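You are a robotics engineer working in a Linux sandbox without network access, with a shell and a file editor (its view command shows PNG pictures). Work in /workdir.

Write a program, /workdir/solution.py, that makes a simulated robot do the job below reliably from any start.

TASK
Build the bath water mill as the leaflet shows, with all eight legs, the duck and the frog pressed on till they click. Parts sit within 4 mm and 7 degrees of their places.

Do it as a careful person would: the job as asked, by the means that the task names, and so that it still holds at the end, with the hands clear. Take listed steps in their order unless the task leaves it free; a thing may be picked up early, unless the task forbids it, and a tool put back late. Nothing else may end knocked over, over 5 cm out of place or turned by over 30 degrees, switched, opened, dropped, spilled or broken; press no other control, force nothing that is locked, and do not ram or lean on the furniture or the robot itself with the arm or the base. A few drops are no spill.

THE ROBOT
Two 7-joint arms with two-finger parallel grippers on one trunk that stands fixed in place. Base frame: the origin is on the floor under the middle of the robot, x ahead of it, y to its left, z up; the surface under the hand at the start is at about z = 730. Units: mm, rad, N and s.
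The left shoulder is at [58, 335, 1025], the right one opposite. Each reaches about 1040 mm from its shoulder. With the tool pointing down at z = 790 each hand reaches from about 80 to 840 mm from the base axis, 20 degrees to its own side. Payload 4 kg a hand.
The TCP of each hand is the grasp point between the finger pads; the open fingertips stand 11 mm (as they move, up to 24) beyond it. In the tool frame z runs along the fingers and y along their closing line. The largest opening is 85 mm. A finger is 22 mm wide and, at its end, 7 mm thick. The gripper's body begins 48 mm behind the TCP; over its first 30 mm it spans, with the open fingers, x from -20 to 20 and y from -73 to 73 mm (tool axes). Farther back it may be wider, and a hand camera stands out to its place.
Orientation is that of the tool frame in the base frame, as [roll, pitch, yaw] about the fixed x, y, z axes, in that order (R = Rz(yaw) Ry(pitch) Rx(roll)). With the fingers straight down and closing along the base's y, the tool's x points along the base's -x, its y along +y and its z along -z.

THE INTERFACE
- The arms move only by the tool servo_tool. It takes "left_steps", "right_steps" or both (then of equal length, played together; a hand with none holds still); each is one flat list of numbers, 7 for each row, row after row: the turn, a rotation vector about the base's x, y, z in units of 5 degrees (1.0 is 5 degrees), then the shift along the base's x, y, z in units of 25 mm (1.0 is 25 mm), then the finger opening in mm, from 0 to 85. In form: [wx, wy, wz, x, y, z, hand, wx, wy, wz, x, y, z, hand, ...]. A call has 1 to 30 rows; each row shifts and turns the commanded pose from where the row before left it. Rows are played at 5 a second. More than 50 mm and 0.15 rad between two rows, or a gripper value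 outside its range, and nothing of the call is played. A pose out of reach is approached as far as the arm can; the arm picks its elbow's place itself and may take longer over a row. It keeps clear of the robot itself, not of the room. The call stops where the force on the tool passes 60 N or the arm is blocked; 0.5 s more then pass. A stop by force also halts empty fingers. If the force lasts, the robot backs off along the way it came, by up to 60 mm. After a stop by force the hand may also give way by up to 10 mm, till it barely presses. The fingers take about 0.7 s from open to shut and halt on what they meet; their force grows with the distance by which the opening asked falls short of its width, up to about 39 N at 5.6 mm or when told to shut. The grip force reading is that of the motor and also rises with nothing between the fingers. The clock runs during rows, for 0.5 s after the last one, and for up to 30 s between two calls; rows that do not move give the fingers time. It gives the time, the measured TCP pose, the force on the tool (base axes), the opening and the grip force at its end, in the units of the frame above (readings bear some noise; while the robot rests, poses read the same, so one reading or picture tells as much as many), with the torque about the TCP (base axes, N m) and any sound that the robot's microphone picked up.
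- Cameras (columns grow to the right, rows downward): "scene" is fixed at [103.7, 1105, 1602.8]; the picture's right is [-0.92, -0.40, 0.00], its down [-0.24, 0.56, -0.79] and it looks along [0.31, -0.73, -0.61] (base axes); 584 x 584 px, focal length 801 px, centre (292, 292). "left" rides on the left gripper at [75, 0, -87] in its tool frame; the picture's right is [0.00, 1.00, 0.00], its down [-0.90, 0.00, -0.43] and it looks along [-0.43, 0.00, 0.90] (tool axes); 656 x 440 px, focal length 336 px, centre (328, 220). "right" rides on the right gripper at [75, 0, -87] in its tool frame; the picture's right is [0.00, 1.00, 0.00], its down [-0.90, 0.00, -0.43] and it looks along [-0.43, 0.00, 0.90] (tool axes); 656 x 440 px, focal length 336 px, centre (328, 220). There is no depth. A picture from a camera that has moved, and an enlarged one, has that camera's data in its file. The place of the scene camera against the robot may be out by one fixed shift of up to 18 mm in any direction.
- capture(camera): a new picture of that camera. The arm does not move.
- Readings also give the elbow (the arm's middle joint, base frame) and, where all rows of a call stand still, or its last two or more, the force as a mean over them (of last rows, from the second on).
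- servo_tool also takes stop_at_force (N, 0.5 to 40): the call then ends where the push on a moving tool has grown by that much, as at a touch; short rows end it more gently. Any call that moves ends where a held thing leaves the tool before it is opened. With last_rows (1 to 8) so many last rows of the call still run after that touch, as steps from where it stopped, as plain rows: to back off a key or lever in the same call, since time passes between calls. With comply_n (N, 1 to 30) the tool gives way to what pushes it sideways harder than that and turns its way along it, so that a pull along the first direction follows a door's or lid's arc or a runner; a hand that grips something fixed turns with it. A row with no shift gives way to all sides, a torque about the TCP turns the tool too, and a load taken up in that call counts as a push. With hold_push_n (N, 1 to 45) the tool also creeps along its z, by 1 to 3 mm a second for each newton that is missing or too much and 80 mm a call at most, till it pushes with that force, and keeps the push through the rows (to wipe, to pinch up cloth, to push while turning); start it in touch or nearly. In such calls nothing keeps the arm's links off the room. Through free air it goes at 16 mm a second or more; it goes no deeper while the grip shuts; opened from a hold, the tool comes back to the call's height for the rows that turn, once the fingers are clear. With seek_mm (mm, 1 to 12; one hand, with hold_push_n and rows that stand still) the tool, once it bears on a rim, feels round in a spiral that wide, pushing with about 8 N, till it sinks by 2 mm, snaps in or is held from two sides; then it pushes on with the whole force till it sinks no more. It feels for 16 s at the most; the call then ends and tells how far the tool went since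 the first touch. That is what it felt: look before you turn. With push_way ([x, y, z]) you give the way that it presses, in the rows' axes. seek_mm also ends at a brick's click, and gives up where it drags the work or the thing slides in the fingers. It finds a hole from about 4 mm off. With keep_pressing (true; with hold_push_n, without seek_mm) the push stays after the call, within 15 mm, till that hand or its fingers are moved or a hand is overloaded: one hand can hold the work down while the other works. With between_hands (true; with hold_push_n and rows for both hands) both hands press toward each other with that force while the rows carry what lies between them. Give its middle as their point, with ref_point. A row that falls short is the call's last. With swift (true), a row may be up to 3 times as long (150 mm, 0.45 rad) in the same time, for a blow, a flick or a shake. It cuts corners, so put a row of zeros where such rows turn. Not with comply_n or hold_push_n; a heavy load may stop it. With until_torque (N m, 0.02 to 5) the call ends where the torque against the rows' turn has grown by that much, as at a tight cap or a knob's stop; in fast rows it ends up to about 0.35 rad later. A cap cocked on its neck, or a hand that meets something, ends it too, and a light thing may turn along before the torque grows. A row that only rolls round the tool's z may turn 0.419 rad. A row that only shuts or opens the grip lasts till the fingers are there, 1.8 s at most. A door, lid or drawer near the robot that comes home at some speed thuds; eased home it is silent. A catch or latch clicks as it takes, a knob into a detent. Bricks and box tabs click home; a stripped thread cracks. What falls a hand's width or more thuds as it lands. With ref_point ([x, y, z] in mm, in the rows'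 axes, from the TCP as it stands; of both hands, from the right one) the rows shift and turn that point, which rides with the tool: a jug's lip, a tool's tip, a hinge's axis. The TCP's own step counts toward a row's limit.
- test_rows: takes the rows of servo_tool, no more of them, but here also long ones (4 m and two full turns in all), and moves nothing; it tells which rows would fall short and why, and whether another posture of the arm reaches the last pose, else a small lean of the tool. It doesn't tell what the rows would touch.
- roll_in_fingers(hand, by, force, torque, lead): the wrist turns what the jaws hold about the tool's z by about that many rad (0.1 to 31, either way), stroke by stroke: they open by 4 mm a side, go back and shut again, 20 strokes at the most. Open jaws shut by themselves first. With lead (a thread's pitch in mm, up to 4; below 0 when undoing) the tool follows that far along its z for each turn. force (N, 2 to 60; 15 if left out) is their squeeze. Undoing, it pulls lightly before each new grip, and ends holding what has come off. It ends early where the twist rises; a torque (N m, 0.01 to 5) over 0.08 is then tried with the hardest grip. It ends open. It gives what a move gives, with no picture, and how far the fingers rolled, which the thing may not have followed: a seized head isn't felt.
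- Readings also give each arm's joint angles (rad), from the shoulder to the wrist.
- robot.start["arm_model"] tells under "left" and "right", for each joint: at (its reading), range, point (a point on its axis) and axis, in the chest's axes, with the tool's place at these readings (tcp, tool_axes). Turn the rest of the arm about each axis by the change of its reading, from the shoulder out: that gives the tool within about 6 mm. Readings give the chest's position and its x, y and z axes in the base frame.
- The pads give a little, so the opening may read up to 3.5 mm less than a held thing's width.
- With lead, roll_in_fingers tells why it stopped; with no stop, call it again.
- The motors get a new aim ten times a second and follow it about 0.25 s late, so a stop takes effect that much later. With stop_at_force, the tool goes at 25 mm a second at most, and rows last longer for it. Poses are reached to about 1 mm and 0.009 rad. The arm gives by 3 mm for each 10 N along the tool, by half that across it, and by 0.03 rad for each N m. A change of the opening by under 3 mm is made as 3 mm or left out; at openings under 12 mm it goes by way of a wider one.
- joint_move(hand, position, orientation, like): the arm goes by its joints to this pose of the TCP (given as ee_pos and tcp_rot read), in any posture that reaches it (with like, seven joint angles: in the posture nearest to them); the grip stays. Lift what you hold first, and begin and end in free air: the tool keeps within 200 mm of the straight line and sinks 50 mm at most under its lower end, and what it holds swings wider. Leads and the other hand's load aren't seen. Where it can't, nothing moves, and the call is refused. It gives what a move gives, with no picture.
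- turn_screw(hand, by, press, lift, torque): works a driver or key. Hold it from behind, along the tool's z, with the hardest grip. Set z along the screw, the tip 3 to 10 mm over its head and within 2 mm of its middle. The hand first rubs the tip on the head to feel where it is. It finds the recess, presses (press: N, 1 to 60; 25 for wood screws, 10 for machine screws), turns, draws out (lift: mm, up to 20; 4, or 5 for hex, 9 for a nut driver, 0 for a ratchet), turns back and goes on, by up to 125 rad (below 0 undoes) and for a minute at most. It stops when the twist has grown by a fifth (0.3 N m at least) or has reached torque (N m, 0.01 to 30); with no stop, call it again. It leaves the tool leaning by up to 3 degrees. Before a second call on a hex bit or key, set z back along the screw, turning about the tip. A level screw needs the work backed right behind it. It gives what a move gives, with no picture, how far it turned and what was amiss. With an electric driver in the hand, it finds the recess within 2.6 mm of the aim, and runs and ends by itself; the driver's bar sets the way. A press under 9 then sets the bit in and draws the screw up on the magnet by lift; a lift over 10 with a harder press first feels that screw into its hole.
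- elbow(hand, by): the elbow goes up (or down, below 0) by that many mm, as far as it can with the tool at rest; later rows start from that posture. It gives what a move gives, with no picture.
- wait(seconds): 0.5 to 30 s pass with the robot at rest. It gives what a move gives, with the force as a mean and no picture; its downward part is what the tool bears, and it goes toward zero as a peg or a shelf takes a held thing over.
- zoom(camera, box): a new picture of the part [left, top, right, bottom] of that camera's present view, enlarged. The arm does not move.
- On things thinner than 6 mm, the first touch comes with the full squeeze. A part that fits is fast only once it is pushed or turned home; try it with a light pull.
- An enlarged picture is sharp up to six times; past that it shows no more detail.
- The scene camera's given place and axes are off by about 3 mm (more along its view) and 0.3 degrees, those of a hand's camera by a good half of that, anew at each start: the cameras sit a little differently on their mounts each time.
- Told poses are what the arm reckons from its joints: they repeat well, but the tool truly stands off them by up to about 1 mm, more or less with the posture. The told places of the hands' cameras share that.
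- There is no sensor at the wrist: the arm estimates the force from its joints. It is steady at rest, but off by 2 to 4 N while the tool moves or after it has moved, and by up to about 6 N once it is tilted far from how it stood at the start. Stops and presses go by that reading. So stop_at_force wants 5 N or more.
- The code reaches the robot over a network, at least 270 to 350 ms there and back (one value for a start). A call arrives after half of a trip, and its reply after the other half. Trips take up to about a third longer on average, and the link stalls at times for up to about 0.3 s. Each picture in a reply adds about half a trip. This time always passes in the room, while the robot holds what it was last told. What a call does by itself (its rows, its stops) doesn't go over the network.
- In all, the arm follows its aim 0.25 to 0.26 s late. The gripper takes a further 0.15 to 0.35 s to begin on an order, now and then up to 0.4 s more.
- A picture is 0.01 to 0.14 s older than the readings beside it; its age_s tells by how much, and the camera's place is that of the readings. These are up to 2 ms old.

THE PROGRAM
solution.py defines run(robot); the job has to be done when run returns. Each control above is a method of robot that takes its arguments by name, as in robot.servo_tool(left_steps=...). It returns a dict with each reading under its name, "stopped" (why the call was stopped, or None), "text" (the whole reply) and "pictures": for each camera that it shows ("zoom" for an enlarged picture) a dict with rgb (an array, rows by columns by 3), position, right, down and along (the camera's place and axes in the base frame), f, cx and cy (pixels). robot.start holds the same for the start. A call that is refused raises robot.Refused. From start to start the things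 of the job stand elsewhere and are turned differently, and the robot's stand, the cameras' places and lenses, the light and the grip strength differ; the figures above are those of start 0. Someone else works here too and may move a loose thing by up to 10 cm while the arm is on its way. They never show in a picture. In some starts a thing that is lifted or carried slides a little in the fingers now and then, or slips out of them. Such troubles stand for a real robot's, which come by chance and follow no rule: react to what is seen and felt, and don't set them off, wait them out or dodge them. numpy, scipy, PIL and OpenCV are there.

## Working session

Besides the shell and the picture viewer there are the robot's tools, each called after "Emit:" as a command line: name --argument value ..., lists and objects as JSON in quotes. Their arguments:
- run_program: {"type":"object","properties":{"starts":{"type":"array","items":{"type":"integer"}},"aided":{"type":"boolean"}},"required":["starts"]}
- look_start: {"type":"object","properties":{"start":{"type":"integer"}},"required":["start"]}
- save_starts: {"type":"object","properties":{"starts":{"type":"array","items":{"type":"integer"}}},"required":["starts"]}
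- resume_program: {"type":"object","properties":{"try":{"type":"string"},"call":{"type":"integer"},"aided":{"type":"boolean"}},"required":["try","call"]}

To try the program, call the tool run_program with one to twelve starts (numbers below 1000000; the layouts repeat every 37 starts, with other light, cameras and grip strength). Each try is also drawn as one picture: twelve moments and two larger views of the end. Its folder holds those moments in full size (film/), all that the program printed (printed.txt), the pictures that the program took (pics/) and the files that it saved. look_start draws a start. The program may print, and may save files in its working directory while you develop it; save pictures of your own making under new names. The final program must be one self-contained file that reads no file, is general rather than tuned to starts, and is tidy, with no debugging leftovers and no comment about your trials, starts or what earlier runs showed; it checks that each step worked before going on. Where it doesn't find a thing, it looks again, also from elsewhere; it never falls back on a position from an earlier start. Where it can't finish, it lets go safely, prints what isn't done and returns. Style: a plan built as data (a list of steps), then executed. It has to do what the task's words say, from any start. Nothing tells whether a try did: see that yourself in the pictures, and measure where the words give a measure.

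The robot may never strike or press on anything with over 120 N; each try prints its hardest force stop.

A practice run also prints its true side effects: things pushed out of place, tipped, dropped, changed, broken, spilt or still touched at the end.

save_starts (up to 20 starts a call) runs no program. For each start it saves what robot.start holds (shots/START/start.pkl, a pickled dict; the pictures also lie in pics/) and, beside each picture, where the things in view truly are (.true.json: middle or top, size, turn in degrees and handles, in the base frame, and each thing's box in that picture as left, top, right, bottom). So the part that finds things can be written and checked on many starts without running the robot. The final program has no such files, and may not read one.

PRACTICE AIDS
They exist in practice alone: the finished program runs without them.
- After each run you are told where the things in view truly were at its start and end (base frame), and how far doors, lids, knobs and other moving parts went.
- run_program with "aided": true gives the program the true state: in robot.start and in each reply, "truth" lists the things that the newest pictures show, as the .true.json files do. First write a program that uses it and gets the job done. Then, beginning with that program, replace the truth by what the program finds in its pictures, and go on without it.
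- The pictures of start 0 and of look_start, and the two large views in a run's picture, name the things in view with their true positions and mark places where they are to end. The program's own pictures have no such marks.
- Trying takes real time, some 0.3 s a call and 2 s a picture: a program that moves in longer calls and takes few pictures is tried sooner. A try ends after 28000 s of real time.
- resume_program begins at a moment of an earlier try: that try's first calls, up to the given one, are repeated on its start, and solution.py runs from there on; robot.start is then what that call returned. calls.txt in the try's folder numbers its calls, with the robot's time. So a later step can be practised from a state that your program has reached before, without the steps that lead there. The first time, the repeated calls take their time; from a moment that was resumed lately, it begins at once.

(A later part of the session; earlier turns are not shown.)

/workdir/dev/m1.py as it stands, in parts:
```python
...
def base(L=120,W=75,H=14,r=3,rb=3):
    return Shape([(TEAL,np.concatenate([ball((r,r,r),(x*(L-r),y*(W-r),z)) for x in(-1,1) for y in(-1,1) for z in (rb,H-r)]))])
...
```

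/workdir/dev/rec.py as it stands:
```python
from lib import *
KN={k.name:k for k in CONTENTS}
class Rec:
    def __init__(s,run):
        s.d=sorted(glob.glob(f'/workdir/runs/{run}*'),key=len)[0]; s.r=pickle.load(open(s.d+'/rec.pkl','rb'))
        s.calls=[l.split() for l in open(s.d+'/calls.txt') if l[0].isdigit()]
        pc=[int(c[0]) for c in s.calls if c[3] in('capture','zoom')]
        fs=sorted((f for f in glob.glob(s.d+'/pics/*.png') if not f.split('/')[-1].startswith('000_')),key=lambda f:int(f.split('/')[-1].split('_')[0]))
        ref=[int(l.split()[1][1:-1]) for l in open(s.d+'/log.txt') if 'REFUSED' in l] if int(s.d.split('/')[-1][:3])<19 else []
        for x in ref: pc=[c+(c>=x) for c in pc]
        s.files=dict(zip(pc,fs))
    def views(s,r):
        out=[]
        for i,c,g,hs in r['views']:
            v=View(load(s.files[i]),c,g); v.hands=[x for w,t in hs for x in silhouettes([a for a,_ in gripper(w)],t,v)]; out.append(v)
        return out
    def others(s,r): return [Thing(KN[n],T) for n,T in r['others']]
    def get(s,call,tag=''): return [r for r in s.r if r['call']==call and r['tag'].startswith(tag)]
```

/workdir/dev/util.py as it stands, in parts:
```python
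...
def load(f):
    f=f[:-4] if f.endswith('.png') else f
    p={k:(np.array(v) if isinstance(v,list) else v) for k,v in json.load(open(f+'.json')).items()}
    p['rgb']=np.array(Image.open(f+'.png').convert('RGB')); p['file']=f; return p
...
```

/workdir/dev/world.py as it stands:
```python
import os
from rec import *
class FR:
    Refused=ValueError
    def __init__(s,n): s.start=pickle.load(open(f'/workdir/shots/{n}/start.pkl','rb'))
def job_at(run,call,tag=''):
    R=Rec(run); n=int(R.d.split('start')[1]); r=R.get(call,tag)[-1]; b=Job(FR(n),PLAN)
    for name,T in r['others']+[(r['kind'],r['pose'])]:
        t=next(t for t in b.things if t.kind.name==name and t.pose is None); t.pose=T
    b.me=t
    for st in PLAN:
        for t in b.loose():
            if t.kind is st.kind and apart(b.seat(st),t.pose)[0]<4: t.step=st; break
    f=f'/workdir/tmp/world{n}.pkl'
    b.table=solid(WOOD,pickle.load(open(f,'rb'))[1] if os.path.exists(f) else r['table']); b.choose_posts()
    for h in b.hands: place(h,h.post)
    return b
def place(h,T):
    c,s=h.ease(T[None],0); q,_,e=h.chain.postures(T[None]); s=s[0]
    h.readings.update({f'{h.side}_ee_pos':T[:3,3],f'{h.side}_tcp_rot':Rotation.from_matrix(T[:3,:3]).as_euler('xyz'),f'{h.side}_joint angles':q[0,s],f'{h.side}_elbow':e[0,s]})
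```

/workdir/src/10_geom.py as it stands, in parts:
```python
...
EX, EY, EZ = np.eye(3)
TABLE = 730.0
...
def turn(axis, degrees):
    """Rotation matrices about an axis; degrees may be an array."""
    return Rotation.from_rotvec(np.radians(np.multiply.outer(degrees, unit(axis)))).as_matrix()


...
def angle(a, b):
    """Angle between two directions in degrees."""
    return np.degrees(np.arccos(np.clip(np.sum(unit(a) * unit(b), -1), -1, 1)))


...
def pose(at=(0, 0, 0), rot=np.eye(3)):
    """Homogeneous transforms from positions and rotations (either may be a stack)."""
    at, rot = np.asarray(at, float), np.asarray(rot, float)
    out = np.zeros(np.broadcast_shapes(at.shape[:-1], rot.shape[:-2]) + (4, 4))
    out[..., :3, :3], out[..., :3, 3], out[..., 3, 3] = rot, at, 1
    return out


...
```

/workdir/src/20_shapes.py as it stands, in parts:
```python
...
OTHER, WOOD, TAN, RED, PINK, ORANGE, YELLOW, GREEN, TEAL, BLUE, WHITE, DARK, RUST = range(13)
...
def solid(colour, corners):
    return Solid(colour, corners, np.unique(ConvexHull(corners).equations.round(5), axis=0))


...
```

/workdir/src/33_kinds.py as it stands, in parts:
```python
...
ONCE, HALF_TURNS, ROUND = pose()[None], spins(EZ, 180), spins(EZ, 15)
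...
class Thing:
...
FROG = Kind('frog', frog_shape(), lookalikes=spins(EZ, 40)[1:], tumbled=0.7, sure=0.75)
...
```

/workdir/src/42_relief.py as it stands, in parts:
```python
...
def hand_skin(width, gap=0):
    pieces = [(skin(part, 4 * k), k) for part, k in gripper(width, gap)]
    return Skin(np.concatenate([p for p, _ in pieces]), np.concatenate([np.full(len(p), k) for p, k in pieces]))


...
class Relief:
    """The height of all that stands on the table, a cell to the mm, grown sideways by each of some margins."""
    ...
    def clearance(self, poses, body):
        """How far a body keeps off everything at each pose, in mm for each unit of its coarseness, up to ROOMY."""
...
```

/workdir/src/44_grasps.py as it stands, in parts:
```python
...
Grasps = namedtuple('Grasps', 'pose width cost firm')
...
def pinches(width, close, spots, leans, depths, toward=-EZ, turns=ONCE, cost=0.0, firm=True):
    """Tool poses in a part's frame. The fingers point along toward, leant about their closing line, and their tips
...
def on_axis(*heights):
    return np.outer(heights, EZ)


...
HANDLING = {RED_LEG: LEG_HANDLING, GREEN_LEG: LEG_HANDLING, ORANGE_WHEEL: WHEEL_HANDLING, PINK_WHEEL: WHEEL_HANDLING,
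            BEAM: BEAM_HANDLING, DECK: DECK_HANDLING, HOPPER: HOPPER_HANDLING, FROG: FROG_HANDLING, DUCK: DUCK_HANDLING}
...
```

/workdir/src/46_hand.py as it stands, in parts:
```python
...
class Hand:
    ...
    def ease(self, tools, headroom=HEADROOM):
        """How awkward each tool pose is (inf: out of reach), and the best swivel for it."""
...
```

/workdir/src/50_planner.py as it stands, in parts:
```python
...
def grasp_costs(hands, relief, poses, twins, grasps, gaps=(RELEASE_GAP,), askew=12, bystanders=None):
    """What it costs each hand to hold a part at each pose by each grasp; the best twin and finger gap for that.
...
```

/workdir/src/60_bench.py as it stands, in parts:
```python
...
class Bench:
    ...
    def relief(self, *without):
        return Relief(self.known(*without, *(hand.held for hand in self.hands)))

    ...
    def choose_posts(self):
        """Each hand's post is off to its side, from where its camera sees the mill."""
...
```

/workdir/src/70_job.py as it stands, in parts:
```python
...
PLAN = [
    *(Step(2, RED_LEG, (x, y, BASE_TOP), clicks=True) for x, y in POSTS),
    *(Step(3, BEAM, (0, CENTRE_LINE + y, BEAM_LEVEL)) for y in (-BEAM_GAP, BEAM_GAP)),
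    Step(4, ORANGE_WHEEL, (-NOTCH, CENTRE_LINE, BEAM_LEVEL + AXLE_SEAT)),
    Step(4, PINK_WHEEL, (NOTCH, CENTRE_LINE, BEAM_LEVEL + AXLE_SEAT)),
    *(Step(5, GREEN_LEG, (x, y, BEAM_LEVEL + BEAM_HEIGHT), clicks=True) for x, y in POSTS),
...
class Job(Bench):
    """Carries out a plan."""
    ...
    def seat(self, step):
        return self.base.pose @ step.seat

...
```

View /workdir/tmp/a.png

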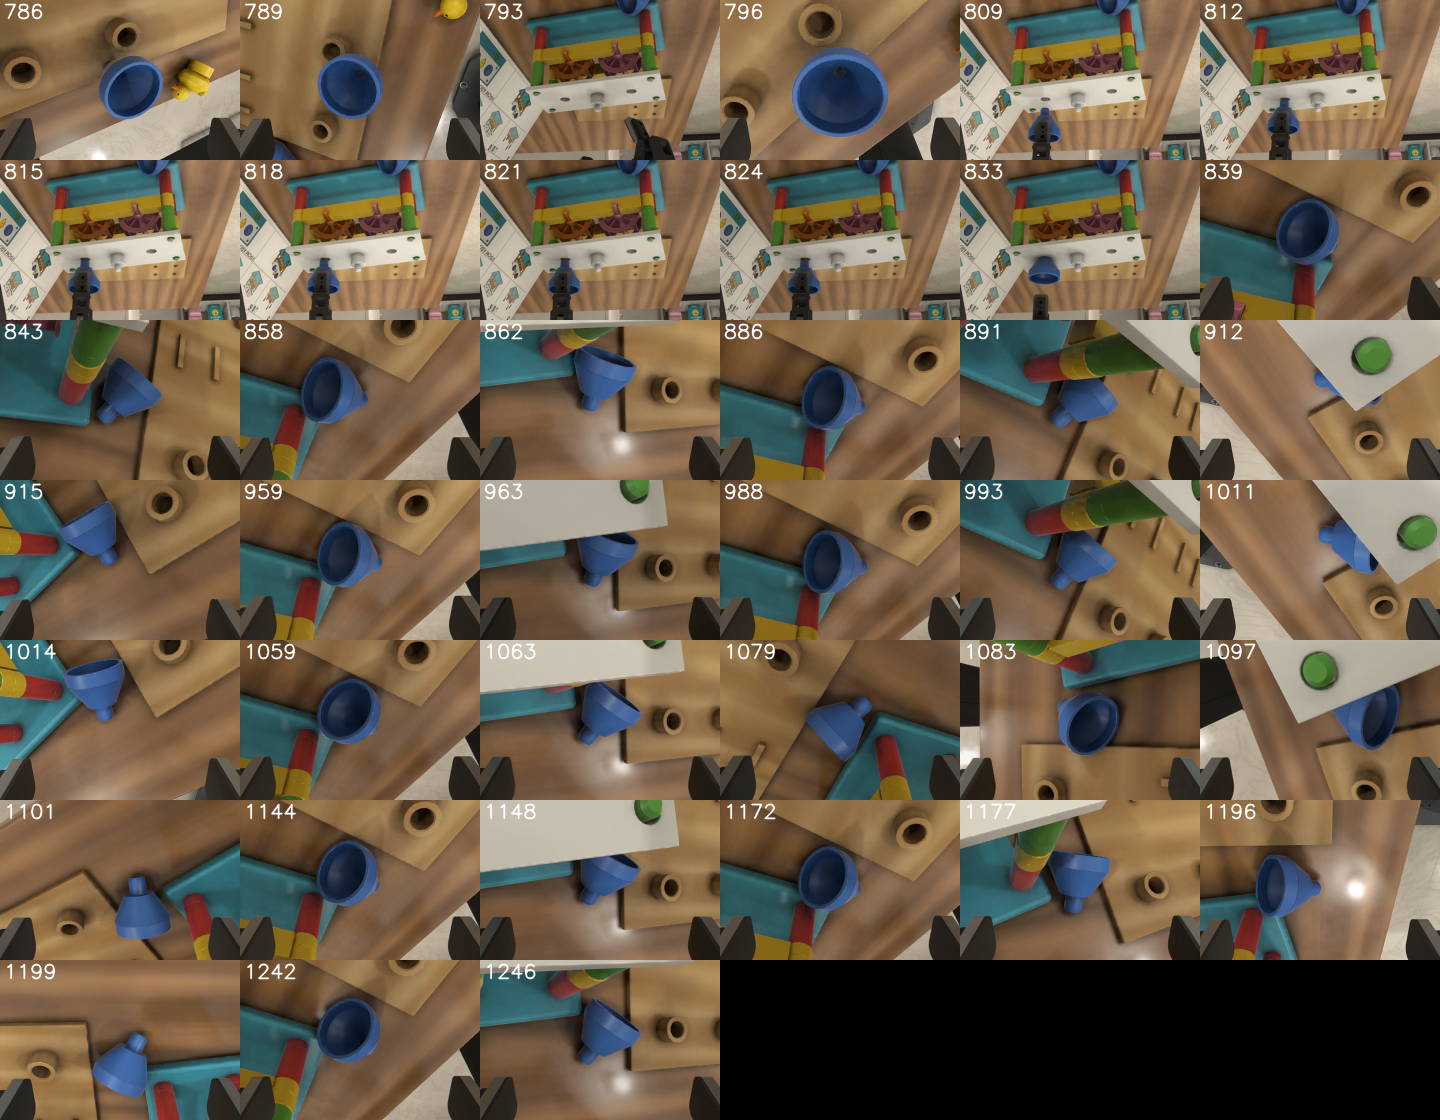

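```bash
cd /workdir/dev; ls ../shots | tr '\n' ' '; cat > bases.py <<'E'
from world import *
out={}
for n in range(37):
    for f in glob.glob(f'/workdir/shots/{n}/pics/*.true.json'):
        T=json.load(open(f)); T=T if isinstance(T,list) else T.get('things',T)
        for t in T:
            if 'base' in t['name'] and 'mill' in t['name']: out[n]=(t.get('centre') or t.get('middle'),t['yaw'] if 'yaw' in t else t)
for n,v in out.items(): print(n,v,end='; ')
pickle.dump(out,open('/workdir/tmp/bases.pkl','wb'))
E
python bases.py
```

```text
0 1 10 11 12 13 14 15 16 17 18 19 2 20 21 22 23 24 25 26 27 28 29 3 30 31 32 33 34 35 36 4 5 6 7 8 9 0 ([593.0, 100.0, 744.0], -157.0); 1 ([550.0, -61.0, 744.0], 172.0); 2 ([595.0, 42.0, 744.0], 7.0); 3 ([523.0, 73.0, 744.0], -88.0); 4 ([519.0, 27.0, 744.0], 175.0); 5 ([451.0, -32.0, 744.0], -146.0); 6 ([578.0, -9.0, 744.0], -95.0); 7 ([444.0, -86.0, 744.0], 87.0); 8 ([678.0, 91.0, 744.0], -33.0); 9 ([521.0, 80.0, 744.0], -95.0); 10 ([472.0, 23.0, 744.0], 33.0); 11 ([621.0, 94.0, 744.0], -174.0); 12 ([512.0, -66.0, 744.0], -85.0); 13 ([451.0, -96.0, 744.0], -9.0); 14 ([545.0, 91.0, 744.0], -16.0); 15 ([578.0, 4.0, 744.0], -13.0); 16 ([545.0, -30.0, 744.0], -12.0); 17 ([482.0, 37.0, 744.0], 165.0); 18 ([565.0, 30.0, 744.0], -90.0); 19 ([548.0, 112.0, 744.0], 7.0); 20 ([438.0, 35.0, 744.0], 95.0); 21 ([430.0, 100.0, 744.0], -5.0); 22 ([526.0, 96.0, 744.0], -154.0); 23 ([460.0, -25.0, 744.0], -82.0); 24 ([555.0, -81.0, 744.0], -4.0); 25 ([572.0, 8.0, 744.0], 166.0); 26 ([649.0, -66.0, 744.0], -160.0); 27 ([569.0, -12.0, 744.0], 85.0); 28 ([475.0, 87.0, 744.0], 0.0); 29 ([536.0, 42.0, 744.0], 4.0); 30 ([573.0, 123.0, 744.0], -2.0); 31 ([526.0, 83.0, 744.0], 71.0); 32 ([576.0, 182.0, 744.0], 172.0); 33 ([550.0, 80.0, 744.0], -6.0); 34 ([580.0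, -21.0, 744.0], -164.0); 35 ([510.0, 90.0, 744.0], -170.0); 36 ([567.0, 53.0, 744.0], -171.0); 
```

```bash
cd /workdir/dev; cat > fs.py <<'E'
from world import *
bases=pickle.load(open('/workdir/tmp/bases.pkl','rb'))
def mill(n,at,yaw,upto=15):
    b=Job(FR(n),PLAN); b.base.pose=pose((*at[:2],TABLE),turn(EZ,yaw))
    for st in PLAN[:upto]:
        t=next(t for t in b.things if t.kind is st.kind and t.pose is None); t.pose=b.seat(st); t.step=st
    b.table=solid(WOOD,np.array([(x,y,z) for x in(300,1000) for y in(-800,800) for z in(0,3000)],float)); b.choose_posts()
    for h in b.hands: place(h,h.post)
    return b
if __name__=='__main__':
    cases=[(n,)+v for n,v in bases.items()]+[(27,(x,y),yaw) for x in(585,600,620) for y,yaw in((-12,85),(60,95),(100,90),(0,60))]
    for n,at,yaw in cases:
        b=mill(n,at,yaw); G=HANDLING[FROG].grasps; st=PLAN[15]
        c=np.where(G.firm,grasp_costs(b.hands,b.relief(),b.seat(st)[None],ONCE,G)[0],np.inf)[:,0]
        h,k=np.unravel_index(c.argmin(),c.shape); T=b.seat(st)@G.pose[k]
        print(n,at[:2],yaw,'best',c.min().round(2),'n',np.isfinite(c).sum(),'lean',angle(T[:3,2],-EZ).round(),'clr',b.relief().clearance(T[None],hand_skin(34,4)),'ease',b.hands[h].ease(T[None])[0])
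E
python fs.py
```

```text
0 [593.0, 100.0] -157.0 best 0.41 n 7 lean 30.0 clr [4.5] ease [0.1]
1 [550.0, -61.0] 172.0 best 0.31 n 10 lean 30.0 clr [4.5] ease [0.]
2 [595.0, 42.0] 7.0 best 0.33 n 14 lean 30.0 clr [4.5] ease [0.02]
3 [523.0, 73.0] -88.0 best 0.31 n 16 lean 30.0 clr [4.5] ease [0.]
4 [519.0, 27.0] 175.0 best 0.32 n 8 lean 30.0 clr [4.5] ease [0.01]
5 [451.0, -32.0] -146.0 best 0.31 n 16 lean 30.0 clr [4.5] ease [0.]
6 [578.0, -9.0] -95.0 best 0.31 n 16 lean 30.0 clr [4.5] ease [0.]
7 [444.0, -86.0] 87.0 best 0.35 n 9 lean 30.0 clr [4.5] ease [0.04]
8 [678.0, 91.0] -33.0 best 0.5 n 16 lean 30.0 clr [4.] ease [0.]
9 [521.0, 80.0] -95.0 best 0.31 n 16 lean 30.0 clr [4.5] ease [0.]
10 [472.0, 23.0] 33.0 best 0.31 n 12 lean 30.0 clr [4.5] ease [0.]
11 [621.0, 94.0] -174.0 best 0.31 n 8 lean 30.0 clr [4.5] ease [0.]
12 [512.0, -66.0] -85.0 best 0.31 n 16 lean 30.0 clr [4.5] ease [0.]
13 [451.0, -96.0] -9.0 best 0.61 n 11 lean 30.0 clr [4.5] ease [0.3]
14 [545.0, 91.0] -16.0 best 0.32 n 16 lean 30.0 clr [4.5] ease [0.01]
15 [578.0, 4.0] -13.0 best 0.52 n 16 lean 30.0 clr [4.33] ease [0.15]
16 [545.0, -30.0] -12.0 best 0.44 n 16 lean 30.0 clr [4.5] ease [0.12]
17 [482.0, 37.0] 165.0 best 0.4 n 9 lean 30.0 clr [4.5] ease [0.09]
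18 [565.0, 30.0] -90.0 best 0.31 n 16 lean 30.0 clr [4.5] ease [0.]
19 [548.0, 112.0] 7.0 best 0.38 n 16 lean 30.0 clr [4.5] ease [0.07]
20 [438.0, 35.0] 95.0 best 0.39 n 16 lean 30.0 clr [4.5] ease [0.08]
21 [430.0, 100.0] -5.0 best 0.33 n 16 lean 30.0 clr [4.5] ease [0.02]
22 [526.0, 96.0] -154.0 best 0.55 n 8 lean 30.0 clr [4.5] ease [0.24]
23 [460.0, -25.0] -82.0 best 0.33 n 16 lean 30.0 clr [4.5] ease [0.02]
24 [555.0, -81.0] -4.0 best 0.42 n 9 lean 30.0 clr [4.5] ease [0.1]
25 [572.0, 8.0] 166.0 best 0.31 n 8 lean 30.0 clr [4.5] ease [0.]
26 [649.0, -66.0] -160.0 best 0.36 n 10 lean 30.0 clr [4.5] ease [0.05]
27 [569.0, -12.0] 85.0 best 2.24 n 1 lean 18.0 clr [1.99] ease [0.23]
28 [475.0, 87.0] 0.0 best 0.35 n 16 lean 30.0 clr [4.5] ease [0.04]
29 [536.0, 42.0] 4.0 best 0.41 n 16 lean 30.0 clr [4.5] ease [0.1]
30 [573.0, 123.0] -2.0 best 0.35 n 16 lean 30.0 clr [4.5] ease [0.04]
31 [526.0, 83.0] 71.0 best 0.48 n 10 lean 30.0 clr [4.5] ease [0.17]
32 [576.0, 182.0] 172.0 best 0.31 n 8 lean 30.0 clr [4.5] ease [0.]
33 [550.0, 80.0] -6.0 best 0.35 n 16 lean 30.0 clr [4.5] ease [0.04]
34 [580.0, -21.0] -164.0 best 0.4 n 12 lean 30.0 clr [4.5] ease [0.09]
35 [510.0, 90.0] -170.0 best 0.4 n 8 lean 30.0 clr [4.5] ease [0.09]
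36 [567.0, 53.0] -171.0 best 0.36 n 8 lean 30.0 clr [4.5] ease [0.05]
27 (585, -12) 85 best 3.18 n 1 lean 18.0 clr [1.99] ease [1.17]
27 (585, 60) 95 best inf n 0 lean 0.0 clr [-231.2] ease [0.03]
27 (585, 100) 90 best inf n 0 lean 0.0 clr [-231.2] ease [0.]
27 (585, 0) 60 best 0.41 n 6 lean 30.0 clr [4.5] ease [0.1]
27 (600, -12) 85 best inf n 0 lean 0.0 clr [-231.2] ease [inf]
27 (600, 60) 95 best inf n 0 lean 0.0 clr [-231.2] ease [0.09]
27 (600, 100) 90 best inf n 0 lean 0.0 clr [-231.2] ease [0.01]
27 (600, 0) 60 best 0.57 n 5 lean 30.0 clr [4.5] ease [0.26]
27 (620, -12) 85 best inf n 0 lean 0.0 clr [-231.2] ease [inf]
27 (620, 60) 95 best inf n 0 lean 0.0 clr [-231.2] ease [0.27]
27 (620, 100) 90 best inf n 0 lean 0.0 clr [-231.2] ease [0.08]
27 (620, 0) 60 best 1.3 n 2 lean 23.0 clr [2.9] ease [0.29]
```

```bash
cd /workdir/dev; cat > fs2.py <<'E'
from fs import *
for n,at,yaw in [(27,(569,-12),85),(27,(585,60),95),(27,(600,0),90)]:
    b=mill(n,at,yaw); st=PLAN[15]; rel=b.relief(); print(at,yaw)
    azs=np.arange(-50,51,5)
    for lean in (12,14,16,18,20,22,24,27,30,34,38,42):
        row=''
        for az in azs:
            G=Grasps(*map(np.array,zip(*pinches(34,EX,on_axis(21),(lean,),(7,),turns=turn(EZ,90+az)[None] if 0 else pose(rot=turn(EZ,az+90))[None]))))
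            T=b.seat(st)@G.pose; clr=rel.clearance(T,hand_skin(34,4)); k=clr.argmax()
            e=min(h.ease(T[k:k+1])[0][0] for h in b.hands); e0=min(h.ease(T[k:k+1],0)[0][0] for h in b.hands)
            row+='      . ' if clr[k]<1 else f' {clr[k]:.1f}/'+(f'{e:.1f}' if np.isfinite(e) else 'h  ' if np.isfinite(e0) else '-  ')
        print(lean,row)
E
python fs2.py
```

```text
(569, -12) 85
12       .       .       .       .       .       .       .       .       .       .       .       .       .       .       .       .       .       .       .       .       . 
14       .       .       .       .       .       .       .       .       .       .       .       .       .       .       .       .       .       .       .       .       . 
16       .       .       .       .       .       .       .       .       .  1.3/0.2 1.3/0.2 1.3/0.3      .       .       .       .       .       .       .       .       . 
18       .       .       .       .       .       .       .       .  2.0/0.2 2.0/0.3 2.0/0.5 2.0/0.8 2.0/h        .       .       .       .       .       .       .       . 
20       .       .       .       .       .       .       .  1.0/0.3 2.4/0.4 2.4/0.9 2.4/h   2.4/h   2.4/h        .       .       .       .       .       .       .       . 
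22       .       .       .       .       .       .       .  1.5/0.5 2.8/h   2.8/h   3.0/-   2.8/-   2.8/-   1.0/-        .       .       .       .       .       .       . 
24       .       .       .       .       .       .       .  2.0/h   3.0/h   3.0/-   3.0/-   3.0/-   3.0/-   2.0/-        .       .       .       .       .       .       . 
27       .       .       .       .       .       .  1.0/h   3.0/-   4.3/-   4.3/-   4.3/-   4.3/-   4.3/-   3.0/-        .       .       .       .       .       .       . 
30       .       .       .       .       .       .  2.0/-   3.0/-   4.5/-   4.5/-   4.5/-   4.5/-   4.5/-   3.0/-   1.5/-        .       .       .       .       .       . 
34       .       .       .       .       .       .  2.0/-   4.0/-   4.5/-   4.5/-   4.5/-   4.5/-   4.5/-   4.0/-   2.0/-        .       .       .       .       .       . 
38       .       .       .       .       .       .  2.0/-   4.0/-   4.5/-   4.5/-   4.5/-   4.5/-   4.5/-   4.0/-   2.0/-   1.0/-        .       .       .       .       . 
42       .       .       .       .       .       .  2.0/-   4.0/-   4.5/-   4.5/-   4.5/-   4.5/-   4.5/-   4.0/-   2.0/-   1.0/-        .       .       .       .       . 
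(585, 60) 95
12       .       .       .       .       .       .       .       .       .       .       .       .       .       .       .       .       .       .       .       .       . 
14       .       .       .       .       .       .       .       .       .       .       .       .       .       .       .       .       .       .       .       .       . 
16       .       .       .       .       .       .       .       .  1.0/-   1.0/-   1.3/-   1.3/-   1.0/-        .       .       .       .       .       .       .       . 
18       .       .       .       .       .       .       .       .  2.0/-   2.0/-   2.0/-   2.0/-   2.0/-        .       .       .       .       .       .       .       . 
20       .       .       .       .       .       .       .  1.0/-   2.0/-   2.4/-   2.4/-   2.4/-   2.4/-   1.0/-        .       .       .       .       .       .       . 
22       .       .       .       .       .       .       .  1.0/-   2.8/-   2.8/-   3.0/-   2.8/-   2.8/-   1.5/-        .       .       .       .       .       .       . 
24       .       .       .       .       .       .       .  1.5/-   3.0/-   3.0/-   4.3/-   3.0/-   3.0/-   2.0/-        .       .       .       .       .       .       . 
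27       .       .       .       .       .       .  1.0/-   2.0/-   4.3/-   4.3/-   4.3/-   4.3/-   4.3/-   3.0/-   1.0/-        .       .       .       .       .       . 
30       .       .       .       .       .       .  1.5/-   3.0/-   4.5/-   4.5/-   4.5/-   4.5/-   4.5/-   3.0/-   2.0/-        .       .       .       .       .       . 
34       .       .       .       .       .       .  2.0/-   4.0/-   4.5/-   4.5/-   4.5/-   4.5/-   4.5/-   4.0/-   2.0/-        .       .       .       .       .       . 
38       .       .       .       .       .       .  2.0/-   4.0/-   4.5/-   4.5/-   4.5/-   4.5/-   4.5/-   4.0/-   2.0/-   1.0/-        .       .       .       .       . 
42       .       .       .       .       .       .  3.0/-   4.0/-   4.5/-   4.5/-   4.5/-   4.5/-   4.5/-   4.0/-   3.0/-   1.0/-        .       .       .       .       . 
(600, 0) 90
12       .       .       .       .       .       .       .       .       .       .       .       .       .       .       .       .       .       .       .       .       . 
14       .       .       .       .       .       .       .       .       .       .       .       .       .       .       .       .       .       .       .       .       . 
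16       .       .       .       .       .       .       .       .  1.0/-   1.3/-   1.3/-   1.3/-   1.0/-        .       .       .       .       .       .       .       . 
18       .       .       .       .       .       .       .       .  2.0/-   2.0/-   2.0/-   2.0/-   2.0/-        .       .       .       .       .       .       .       . 
20       .       .       .       .       .       .       .       .  2.4/-   2.4/-   2.4/-   2.4/-   2.4/-        .       .       .       .       .       .       .       . 
22       .       .       .       .       .       .       .  1.5/-   2.8/-   2.8/-   3.0/-   2.8/-   2.8/-   1.5/-        .       .       .       .       .       .       . 
24       .       .       .       .       .       .       .  2.0/-   3.0/-   3.0/-   4.3/-   3.0/-   3.0/-   2.0/-        .       .       .       .       .       .       . 
27       .       .       .       .       .       .  1.0/-   3.0/-   4.3/-   4.3/-   4.5/-   4.3/-   4.3/-   3.0/-   1.0/-        .       .       .       .       .       . 
30       .       .       .       .       .       .  1.5/-   3.0/-   4.5/-   4.5/-   4.5/-   4.5/-   4.5/-   3.0/-   1.5/-        .       .       .       .       .       . 
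34       .       .       .       .       .       .  2.0/-   4.0/-   4.5/-   4.5/-   4.5/-   4.5/-   4.5/-   4.0/-   2.0/-        .       .       .       .       .       . 
38       .       .       .       .       .       .  2.0/-   4.0/-   4.5/-   4.5/-   4.5/-   4.5/-   4.5/-   4.0/-   2.0/-        .       .       .       .       .       . 
42       .       .       .       .       .       .  2.0/-   4.0/-   4.5/-   4.5/-   4.5/-   4.5/-   4.5/-   4.0/-   2.0/-        .       .       .       .       .       . 
```

```bash
cd /workdir/dev; cat > fs3.py <<'E'
from fs import *
rng=np.random.default_rng(int(sys.argv[1]))
for i in range(int(sys.argv[2])):
    at=(rng.uniform(425,690),rng.uniform(-110,190)); yaw=rng.uniform(-180,180)
    b=mill(27,at,yaw,0); groups=itertools.groupby(b.plan,lambda s:s.kind); plan=[s for _,g in groups for s in sorted(g,key=lambda s:-b.seat(s)[0,3])]
    things=[b.base]; out=[]
    for st in plan:
        G=HANDLING[st.kind].grasps; G=Grasps(*(a[G.firm] for a in G))
        c=grasp_costs(b.hands,Relief(things),b.seat(st)[None],st.kind.twins,G)[0]; out.append(c.min()); things.append(Thing(st.kind,b.seat(st)))
    print(np.round(at),round(yaw),' '.join(f'{c:.1f}' for c in out),'<<<' if max(out)>2 else '',flush=True)
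E
(python fs3.py 1 60 > ../tmp/o1.txt &  python fs3.py 2 60 > ../tmp/o2.txt; wait); cat ../tmp/o1.txt ../tmp/o2.txt | wc -l; grep -h '<<<' ../tmp/o[12].txt; head -5 ../tmp/o1.txt
```

```text
120
[561. 175.] -128 0.0 0.0 0.0 0.0 0.0 0.0 0.0 0.0 0.0 0.0 0.0 0.0 0.0 0.0 0.0 0.5 2.2 <<<
[676. -16.] -28 0.3 0.1 0.0 0.0 0.1 0.1 0.1 0.2 0.3 0.2 0.0 0.0 0.1 0.3 0.1 0.4 2.4 <<<
[512. 127.] -71 0.0 0.0 0.0 0.0 0.0 0.0 0.0 0.0 0.0 0.0 0.0 0.0 0.0 0.0 0.0 0.3 2.2 <<<
[631.  74.] 150 0.1 0.1 0.0 0.0 0.0 0.0 0.1 0.0 0.1 0.1 0.0 0.0 0.1 0.1 0.0 0.7 2.3 <<<
[582. -32.] 122 0.0 0.0 0.0 0.0 0.0 0.0 0.0 0.0 0.0 0.0 0.0 0.0 0.0 0.0 0.0 inf 2.2 <<<
[560.  43.] 91 0.0 0.0 0.0 0.0 0.0 0.0 0.0 0.0 0.0 0.0 0.0 0.0 0.0 0.0 0.0 inf 1.1 <<<
[634. -53.] 109 0.0 0.0 0.0 0.0 0.0 0.0 0.0 0.0 0.1 0.0 0.0 0.0 0.1 0.1 0.1 inf 2.3 <<<
[476. -86.] 128 0.0 0.0 0.0 0.0 0.0 0.0 0.0 0.0 0.0 0.0 0.0 0.0 0.0 0.0 0.0 0.3 2.2 <<<
[616. 141.] -79 0.1 0.0 0.0 0.0 0.0 0.0 0.0 0.0 0.1 0.0 0.0 0.0 0.0 0.1 0.0 0.3 2.3 <<<
[680. -65.] -6 0.3 0.1 0.0 0.0 0.1 0.1 0.0 0.1 0.3 0.3 0.0 0.0 0.1 0.3 0.1 0.3 2.5 <<<
[662.  17.] 32 0.1 0.1 0.0 0.0 0.1 0.0 0.0 0.1 0.2 0.1 0.0 0.0 0.1 0.1 0.1 0.5 2.3 <<<
[431.  92.] 151 0.0 0.0 0.0 0.0 0.0 0.0 0.0 0.0 0.0 0.0 0.0 0.0 0.0 0.0 0.0 0.5 2.2 <<<
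[644. 156.] 58 0.0 0.0 0.0 0.0 0.0 0.0 0.0 0.0 0.1 0.0 0.0 0.0 0.0 0.1 0.0 inf 2.2 <<<
[645. -91.] 117 0.0 0.0 0.0 0.0 0.0 0.0 0.0 0.0 0.1 0.0 0.1 0.0 0.0 0.1 0.1 inf 1.5 <<<
[608. -56.] -37 0.1 0.0 0.0 0.0 0.1 0.0 0.0 0.0 0.1 0.1 0.0 0.0 0.1 0.1 0.1 0.5 2.3 <<<
[655.  80.] 112 0.1 0.0 0.0 0.0 0.1 0.0 0.1 0.0 0.1 0.1 0.0 0.0 0.1 0.1 0.0 inf 2.3 <<<
[610. -71.] -45 0.1 0.0 0.0 0.0 0.1 0.0 0.0 0.0 0.1 0.0 0.0 0.0 0.1 0.1 0.1 0.4 2.3 <<<
[580. 142.] 82 0.0 0.0 0.0 0.0 0.0 0.0 0.0 0.0 0.0 0.0 0.0 0.0 0.0 0.0 0.0 3.0 1.1 <<<
[522.  25.] -48 0.0 0.0 0.0 0.0 0.0 0.0 0.0 0.0 0.1 0.0 0.0 0.0 0.0 0.1 0.0 0.3 2.2 <<<
[508. -16.] 28 0.0 0.0 0.0 0.0 0.0 0.0 0.0 0.0 0.0 0.0 0.0 0.0 0.0 0.0 0.0 0.3 2.2 <<<
[682. 122.] 105 0.1 0.0 0.1 0.0 0.1 0.0 0.1 0.0 0.1 0.0 0.1 0.0 0.1 0.1 0.1 inf 1.5 <<<
[626.  69.] 150 0.1 0.1 0.0 0.0 0.0 0.0 0.1 0.0 0.1 0.1 0.0 0.0 0.1 0.1 0.0 0.5 2.3 <<<
[554. -46.] -132 0.1 0.0 0.0 0.0 0.0 0.0 0.0 0.0 0.1 0.0 0.0 0.0 0.0 0.1 0.0 0.3 2.2 <<<
[559. 126.] -74 0.0 0.0 0.0 0.0 0.0 0.0 0.0 0.0 0.1 0.0 0.0 0.0 0.0 0.0 0.0 0.3 2.2 <<<
[649. -73.] 84 0.1 0.0 0.0 0.0 0.0 0.0 0.0 0.0 0.1 0.0 0.0 0.0 0.1 0.1 0.0 inf 1.2 <<<
[520.  82.] -43 0.0 0.0 0.0 0.0 0.0 0.0 0.0 0.0 0.0 0.0 0.0 0.0 0.0 0.0 0.0 0.3 2.2 <<<
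[494. -20.] 113 0.0 0.0 0.0 0.0 0.0 0.0 0.0 0.0 0.0 0.0 0.0 0.0 0.0 0.0 0.0 0.8 2.2 <<<
[593. 180.] 66 0.0 0.0 0.0 0.0 0.0 0.0 0.0 0.0 0.0 0.0 0.0 0.0 0.0 0.0 0.0 2.4 2.2 <<<
[529. -54.] -55 0.0 0.0 0.0 0.0 0.0 0.0 0.0 0.0 0.0 0.0 0.0 0.0 0.0 0.0 0.0 0.3 2.2 <<<
[479. 155.] 65 0.0 0.0 0.0 0.0 0.0 0.0 0.0 0.0 0.0 0.0 0.0 0.0 0.0 0.0 0.0 0.3 2.2 <<<
[650.  83.] -34 0.1 0.1 0.0 0.0 0.0 0.0 0.0 0.1 0.2 0.1 0.0 0.0 0.1 0.1 0.0 0.5 2.4 <<<
[645.  39.] 69 0.1 0.0 0.0 0.0 0.1 0.0 0.0 0.0 0.1 0.0 0.0 0.0 0.1 0.1 0.1 inf 1.5 <<<
[628.  12.] -109 0.1 0.0 0.0 0.0 0.1 0.0 0.1 0.0 0.1 0.0 0.0 0.0 0.1 0.1 0.1 0.3 2.3 <<<
[471. -56.] 37 0.0 0.0 0.0 0.0 0.0 0.0 0.0 0.0 0.0 0.0 0.0 0.0 0.0 0.0 0.0 0.5 2.2 <<<
[ 455. -104.] 120 0.0 0.0 0.0 0.0 0.0 0.0 0.0 0.0 0.0 0.0 0.0 0.0 0.0 0.0 0.0 0.6 2.2 <<<
[589.  41.] 157 0.1 0.0 0.0 0.0 0.0 0.0 0.0 0.0 0.1 0.1 0.0 0.0 0.0 0.1 0.0 0.5 2.3 <<<
[624.  62.] 42 0.1 0.0 0.0 0.0 0.0 0.0 0.0 0.0 0.1 0.0 0.0 0.0 0.0 0.1 0.0 0.5 2.3 <<<
[685.  24.] -65 0.3 0.1 0.1 0.0 0.2 0.1 0.1 0.3 0.3 0.1 0.1 0.0 0.1 0.3 0.1 0.3 2.6 <<<
[438.   7.] -48 0.0 0.0 0.0 0.0 0.0 0.0 0.0 0.0 0.0 0.0 0.0 0.0 0.0 0.0 0.0 0.3 2.2 <<<
[ 564. -108.] -127 0.0 0.0 0.0 0.0 0.0 0.0 0.0 0.0 0.1 0.0 0.0 0.0 0.0 0.1 0.0 0.3 2.2 <<<
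[588. -24.] 147 0.1 0.0 0.0 0.0 0.0 0.0 0.0 0.0 0.1 0.0 0.0 0.0 0.0 0.1 0.0 0.4 2.2 <<<
[680. -92.] -105 0.2 0.0 0.1 0.0 0.2 0.0 0.1 0.1 0.3 0.1 0.1 0.0 0.1 0.1 0.1 0.3 2.3 <<<
[664. 150.] 106 0.1 0.0 0.0 0.0 0.0 0.0 0.0 0.0 0.1 0.0 0.1 0.0 0.0 0.1 0.0 inf 2.3 <<<
[439. 183.] 41 0.0 0.0 0.0 0.0 0.0 0.0 0.0 0.0 0.0 0.0 0.0 0.0 0.0 0.0 0.0 0.3 2.2 <<<
[448. -34.] 43 0.0 0.0 0.0 0.0 0.0 0.0 0.0 0.0 0.0 0.0 0.0 0.0 0.0 0.0 0.0 0.3 2.2 <<<
[527.  24.] 110 0.0 0.0 0.0 0.0 0.0 0.0 0.0 0.0 0.0 0.0 0.0 0.0 0.0 0.0 0.0 1.3 2.2 <<<
[643.  54.] 105 0.1 0.0 0.0 0.0 0.1 0.0 0.1 0.0 0.1 0.0 0.0 0.0 0.1 0.1 0.0 inf 1.1 <<<
[681. -97.] 138 0.1 0.0 0.0 0.0 0.1 0.0 0.1 0.0 0.1 0.1 0.0 0.0 0.1 0.1 0.1 inf 2.3 <<<
[573. 104.] -111 0.0 0.0 0.0 0.0 0.0 0.0 0.0 0.0 0.0 0.0 0.0 0.0 0.0 0.0 0.0 0.3 2.2 <<<
[426. 162.] 62 0.0 0.1 0.0 0.0 0.0 0.0 0.0 0.0 0.0 0.0 0.0 0.0 0.0 0.0 0.0 0.3 2.2 <<<
[675. -37.] 51 0.1 0.1 0.0 0.0 0.1 0.1 0.0 0.1 0.3 0.1 0.0 0.0 0.1 0.1 0.1 2.5 2.3 <<<
[520.  99.] -149 0.0 0.0 0.0 0.0 0.0 0.0 0.0 0.0 0.0 0.0 0.0 0.0 0.0 0.0 0.0 0.5 2.2 <<<
[550.  67.] 46 0.0 0.0 0.0 0.0 0.0 0.0 0.0 0.0 0.0 0.0 0.0 0.0 0.0 0.0 0.0 0.3 2.2 <<<
[680. 103.] 86 0.0 0.1 0.0 0.0 0.1 0.0 0.1 0.0 0.1 0.1 0.0 0.0 0.1 0.1 0.1 inf 1.1 <<<
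[683. -30.] -87 0.1 0.1 0.0 0.0 0.6 0.1 0.3 0.2 0.1 0.1 0.1 0.1 0.1 0.1 0.1 0.3 2.4 <<<
[537. -21.] 54 0.0 0.0 0.0 0.0 0.0 0.0 0.0 0.0 0.0 0.0 0.0 0.0 0.0 0.0 0.0 0.5 2.2 <<<
[605.  38.] 149 0.1 0.0 0.0 0.0 0.0 0.0 0.1 0.0 0.1 0.1 0.0 0.0 0.1 0.1 0.0 0.6 2.3 <<<
[561. 175.] -128 0.0 0.0 0.0 0.0 0.0 0.0 0.0 0.0 0.0 0.0 0.0 0.0 0.0 0.0 0.0 0.5 2.2 <<<
[676. -16.] -28 0.3 0.1 0.0 0.0 0.1 0.1 0.1 0.2 0.3 0.2 0.0 0.0 0.1 0.3 0.1 0.4 2.4 <<<
[644.  13.] 18 0.1 0.1 0.0 0.0 0.1 0.0 0.0 0.1 0.2 0.1 0.0 0.0 0.1 0.1 0.1 0.5 1.1 
[432. 116.] 14 0.0 0.0 0.0 0.0 0.0 0.0 0.0 0.0 0.0 0.0 0.0 0.0 0.0 0.0 0.0 0.4 1.2 
[512. 127.] -71 0.0 0.0 0.0 0.0 0.0 0.0 0.0 0.0 0.0 0.0 0.0 0.0 0.0 0.0 0.0 0.3 2.2 <<<
```

```bash
cd /workdir; cp -r src old/src_ctx9a; cat dev/ed.py; grep -h -A12 "MOVE" runs/027_start9[3-9]/log.txt | awk '/MOVE/{k=$0; sub(/.*MOVE [a-z ]*: (left|right) /,"",k); sub(/ at.*/,"",k); w=$0; sub(/.* w/,"",w); sub(/ .*/,"",w)} /shut/{print k,w,$4}' | sort | awk '{k=$1" "$2" "(NF>3?$3:""); a[k]=a[k]" "$NF} END{for(k in a) print k":"a[k]}' | cut -c1-150 | sort
```

```text
def sub(f,a,b,n=None):
    f='/workdir/'+f; s=open(f).read(); assert a in s,(f,a); open(f,'w').write(s.replace(a,b) if n is None else s.replace(a,b,n))
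def cut(f,a,b,new=''):
    f='/workdir/'+f; s=open(f).read(); i=s.index(a); j=s.index(b,i+1); open(f,'w').write(s[:i]+new+s[j:])
[341 c174] MOVE: 0.0
beam 18 : 17.9 17.9 17.9 18.0 18.0 18.0 18.0 18.0 18.0 18.1 18.1 18.2 18.2 18.2
deck 24 : 23.5 23.5 23.6 23.9 24.1 24.1 24.1
duck 32 : 32.3 32.3 32.3 32.4 32.5 32.5 32.6
duck 42 : 41.0
duck 44 : 41.9 42.2 42.2
frog 34 : 34.3 34.3 34.3 34.4 34.4 34.4 34.4 34.6 34.6
green leg 21: 20.4 20.4 20.4 20.4 20.4 20.5 20.5 20.5 20.5 20.7 20.7 20.7 20.7 20.7 20.7 20.7 20.7 20.7 20.7 20.8 20.8 20.8 20.8 20.8 20.8 20.9 20.9 2
green leg 61: 60.8
hopper 54 : 52.1 52.2 52.4 52.4 52.4 52.4 52.5 53.3 53.3 53.5 53.5 53.5 53.5 53.6 53.6 53.6
orange wheel 36: 35.6 35.7 35.9 36.0 36.0 36.0 36.0
pink wheel 36: 35.5 35.6 35.9 36.0 36.0 36.1 36.1
red leg 21: 20.4 20.4 20.4 20.4 20.4 20.4 20.4 20.5 20.5 20.5 20.7 20.7 20.7 20.7 20.7 20.7 20.7 20.7 20.8 20.8 20.8 20.8 20.8 20.9 20.9 20.9 20.9 20.
red leg 61: 60.7 60.9 60.9
```

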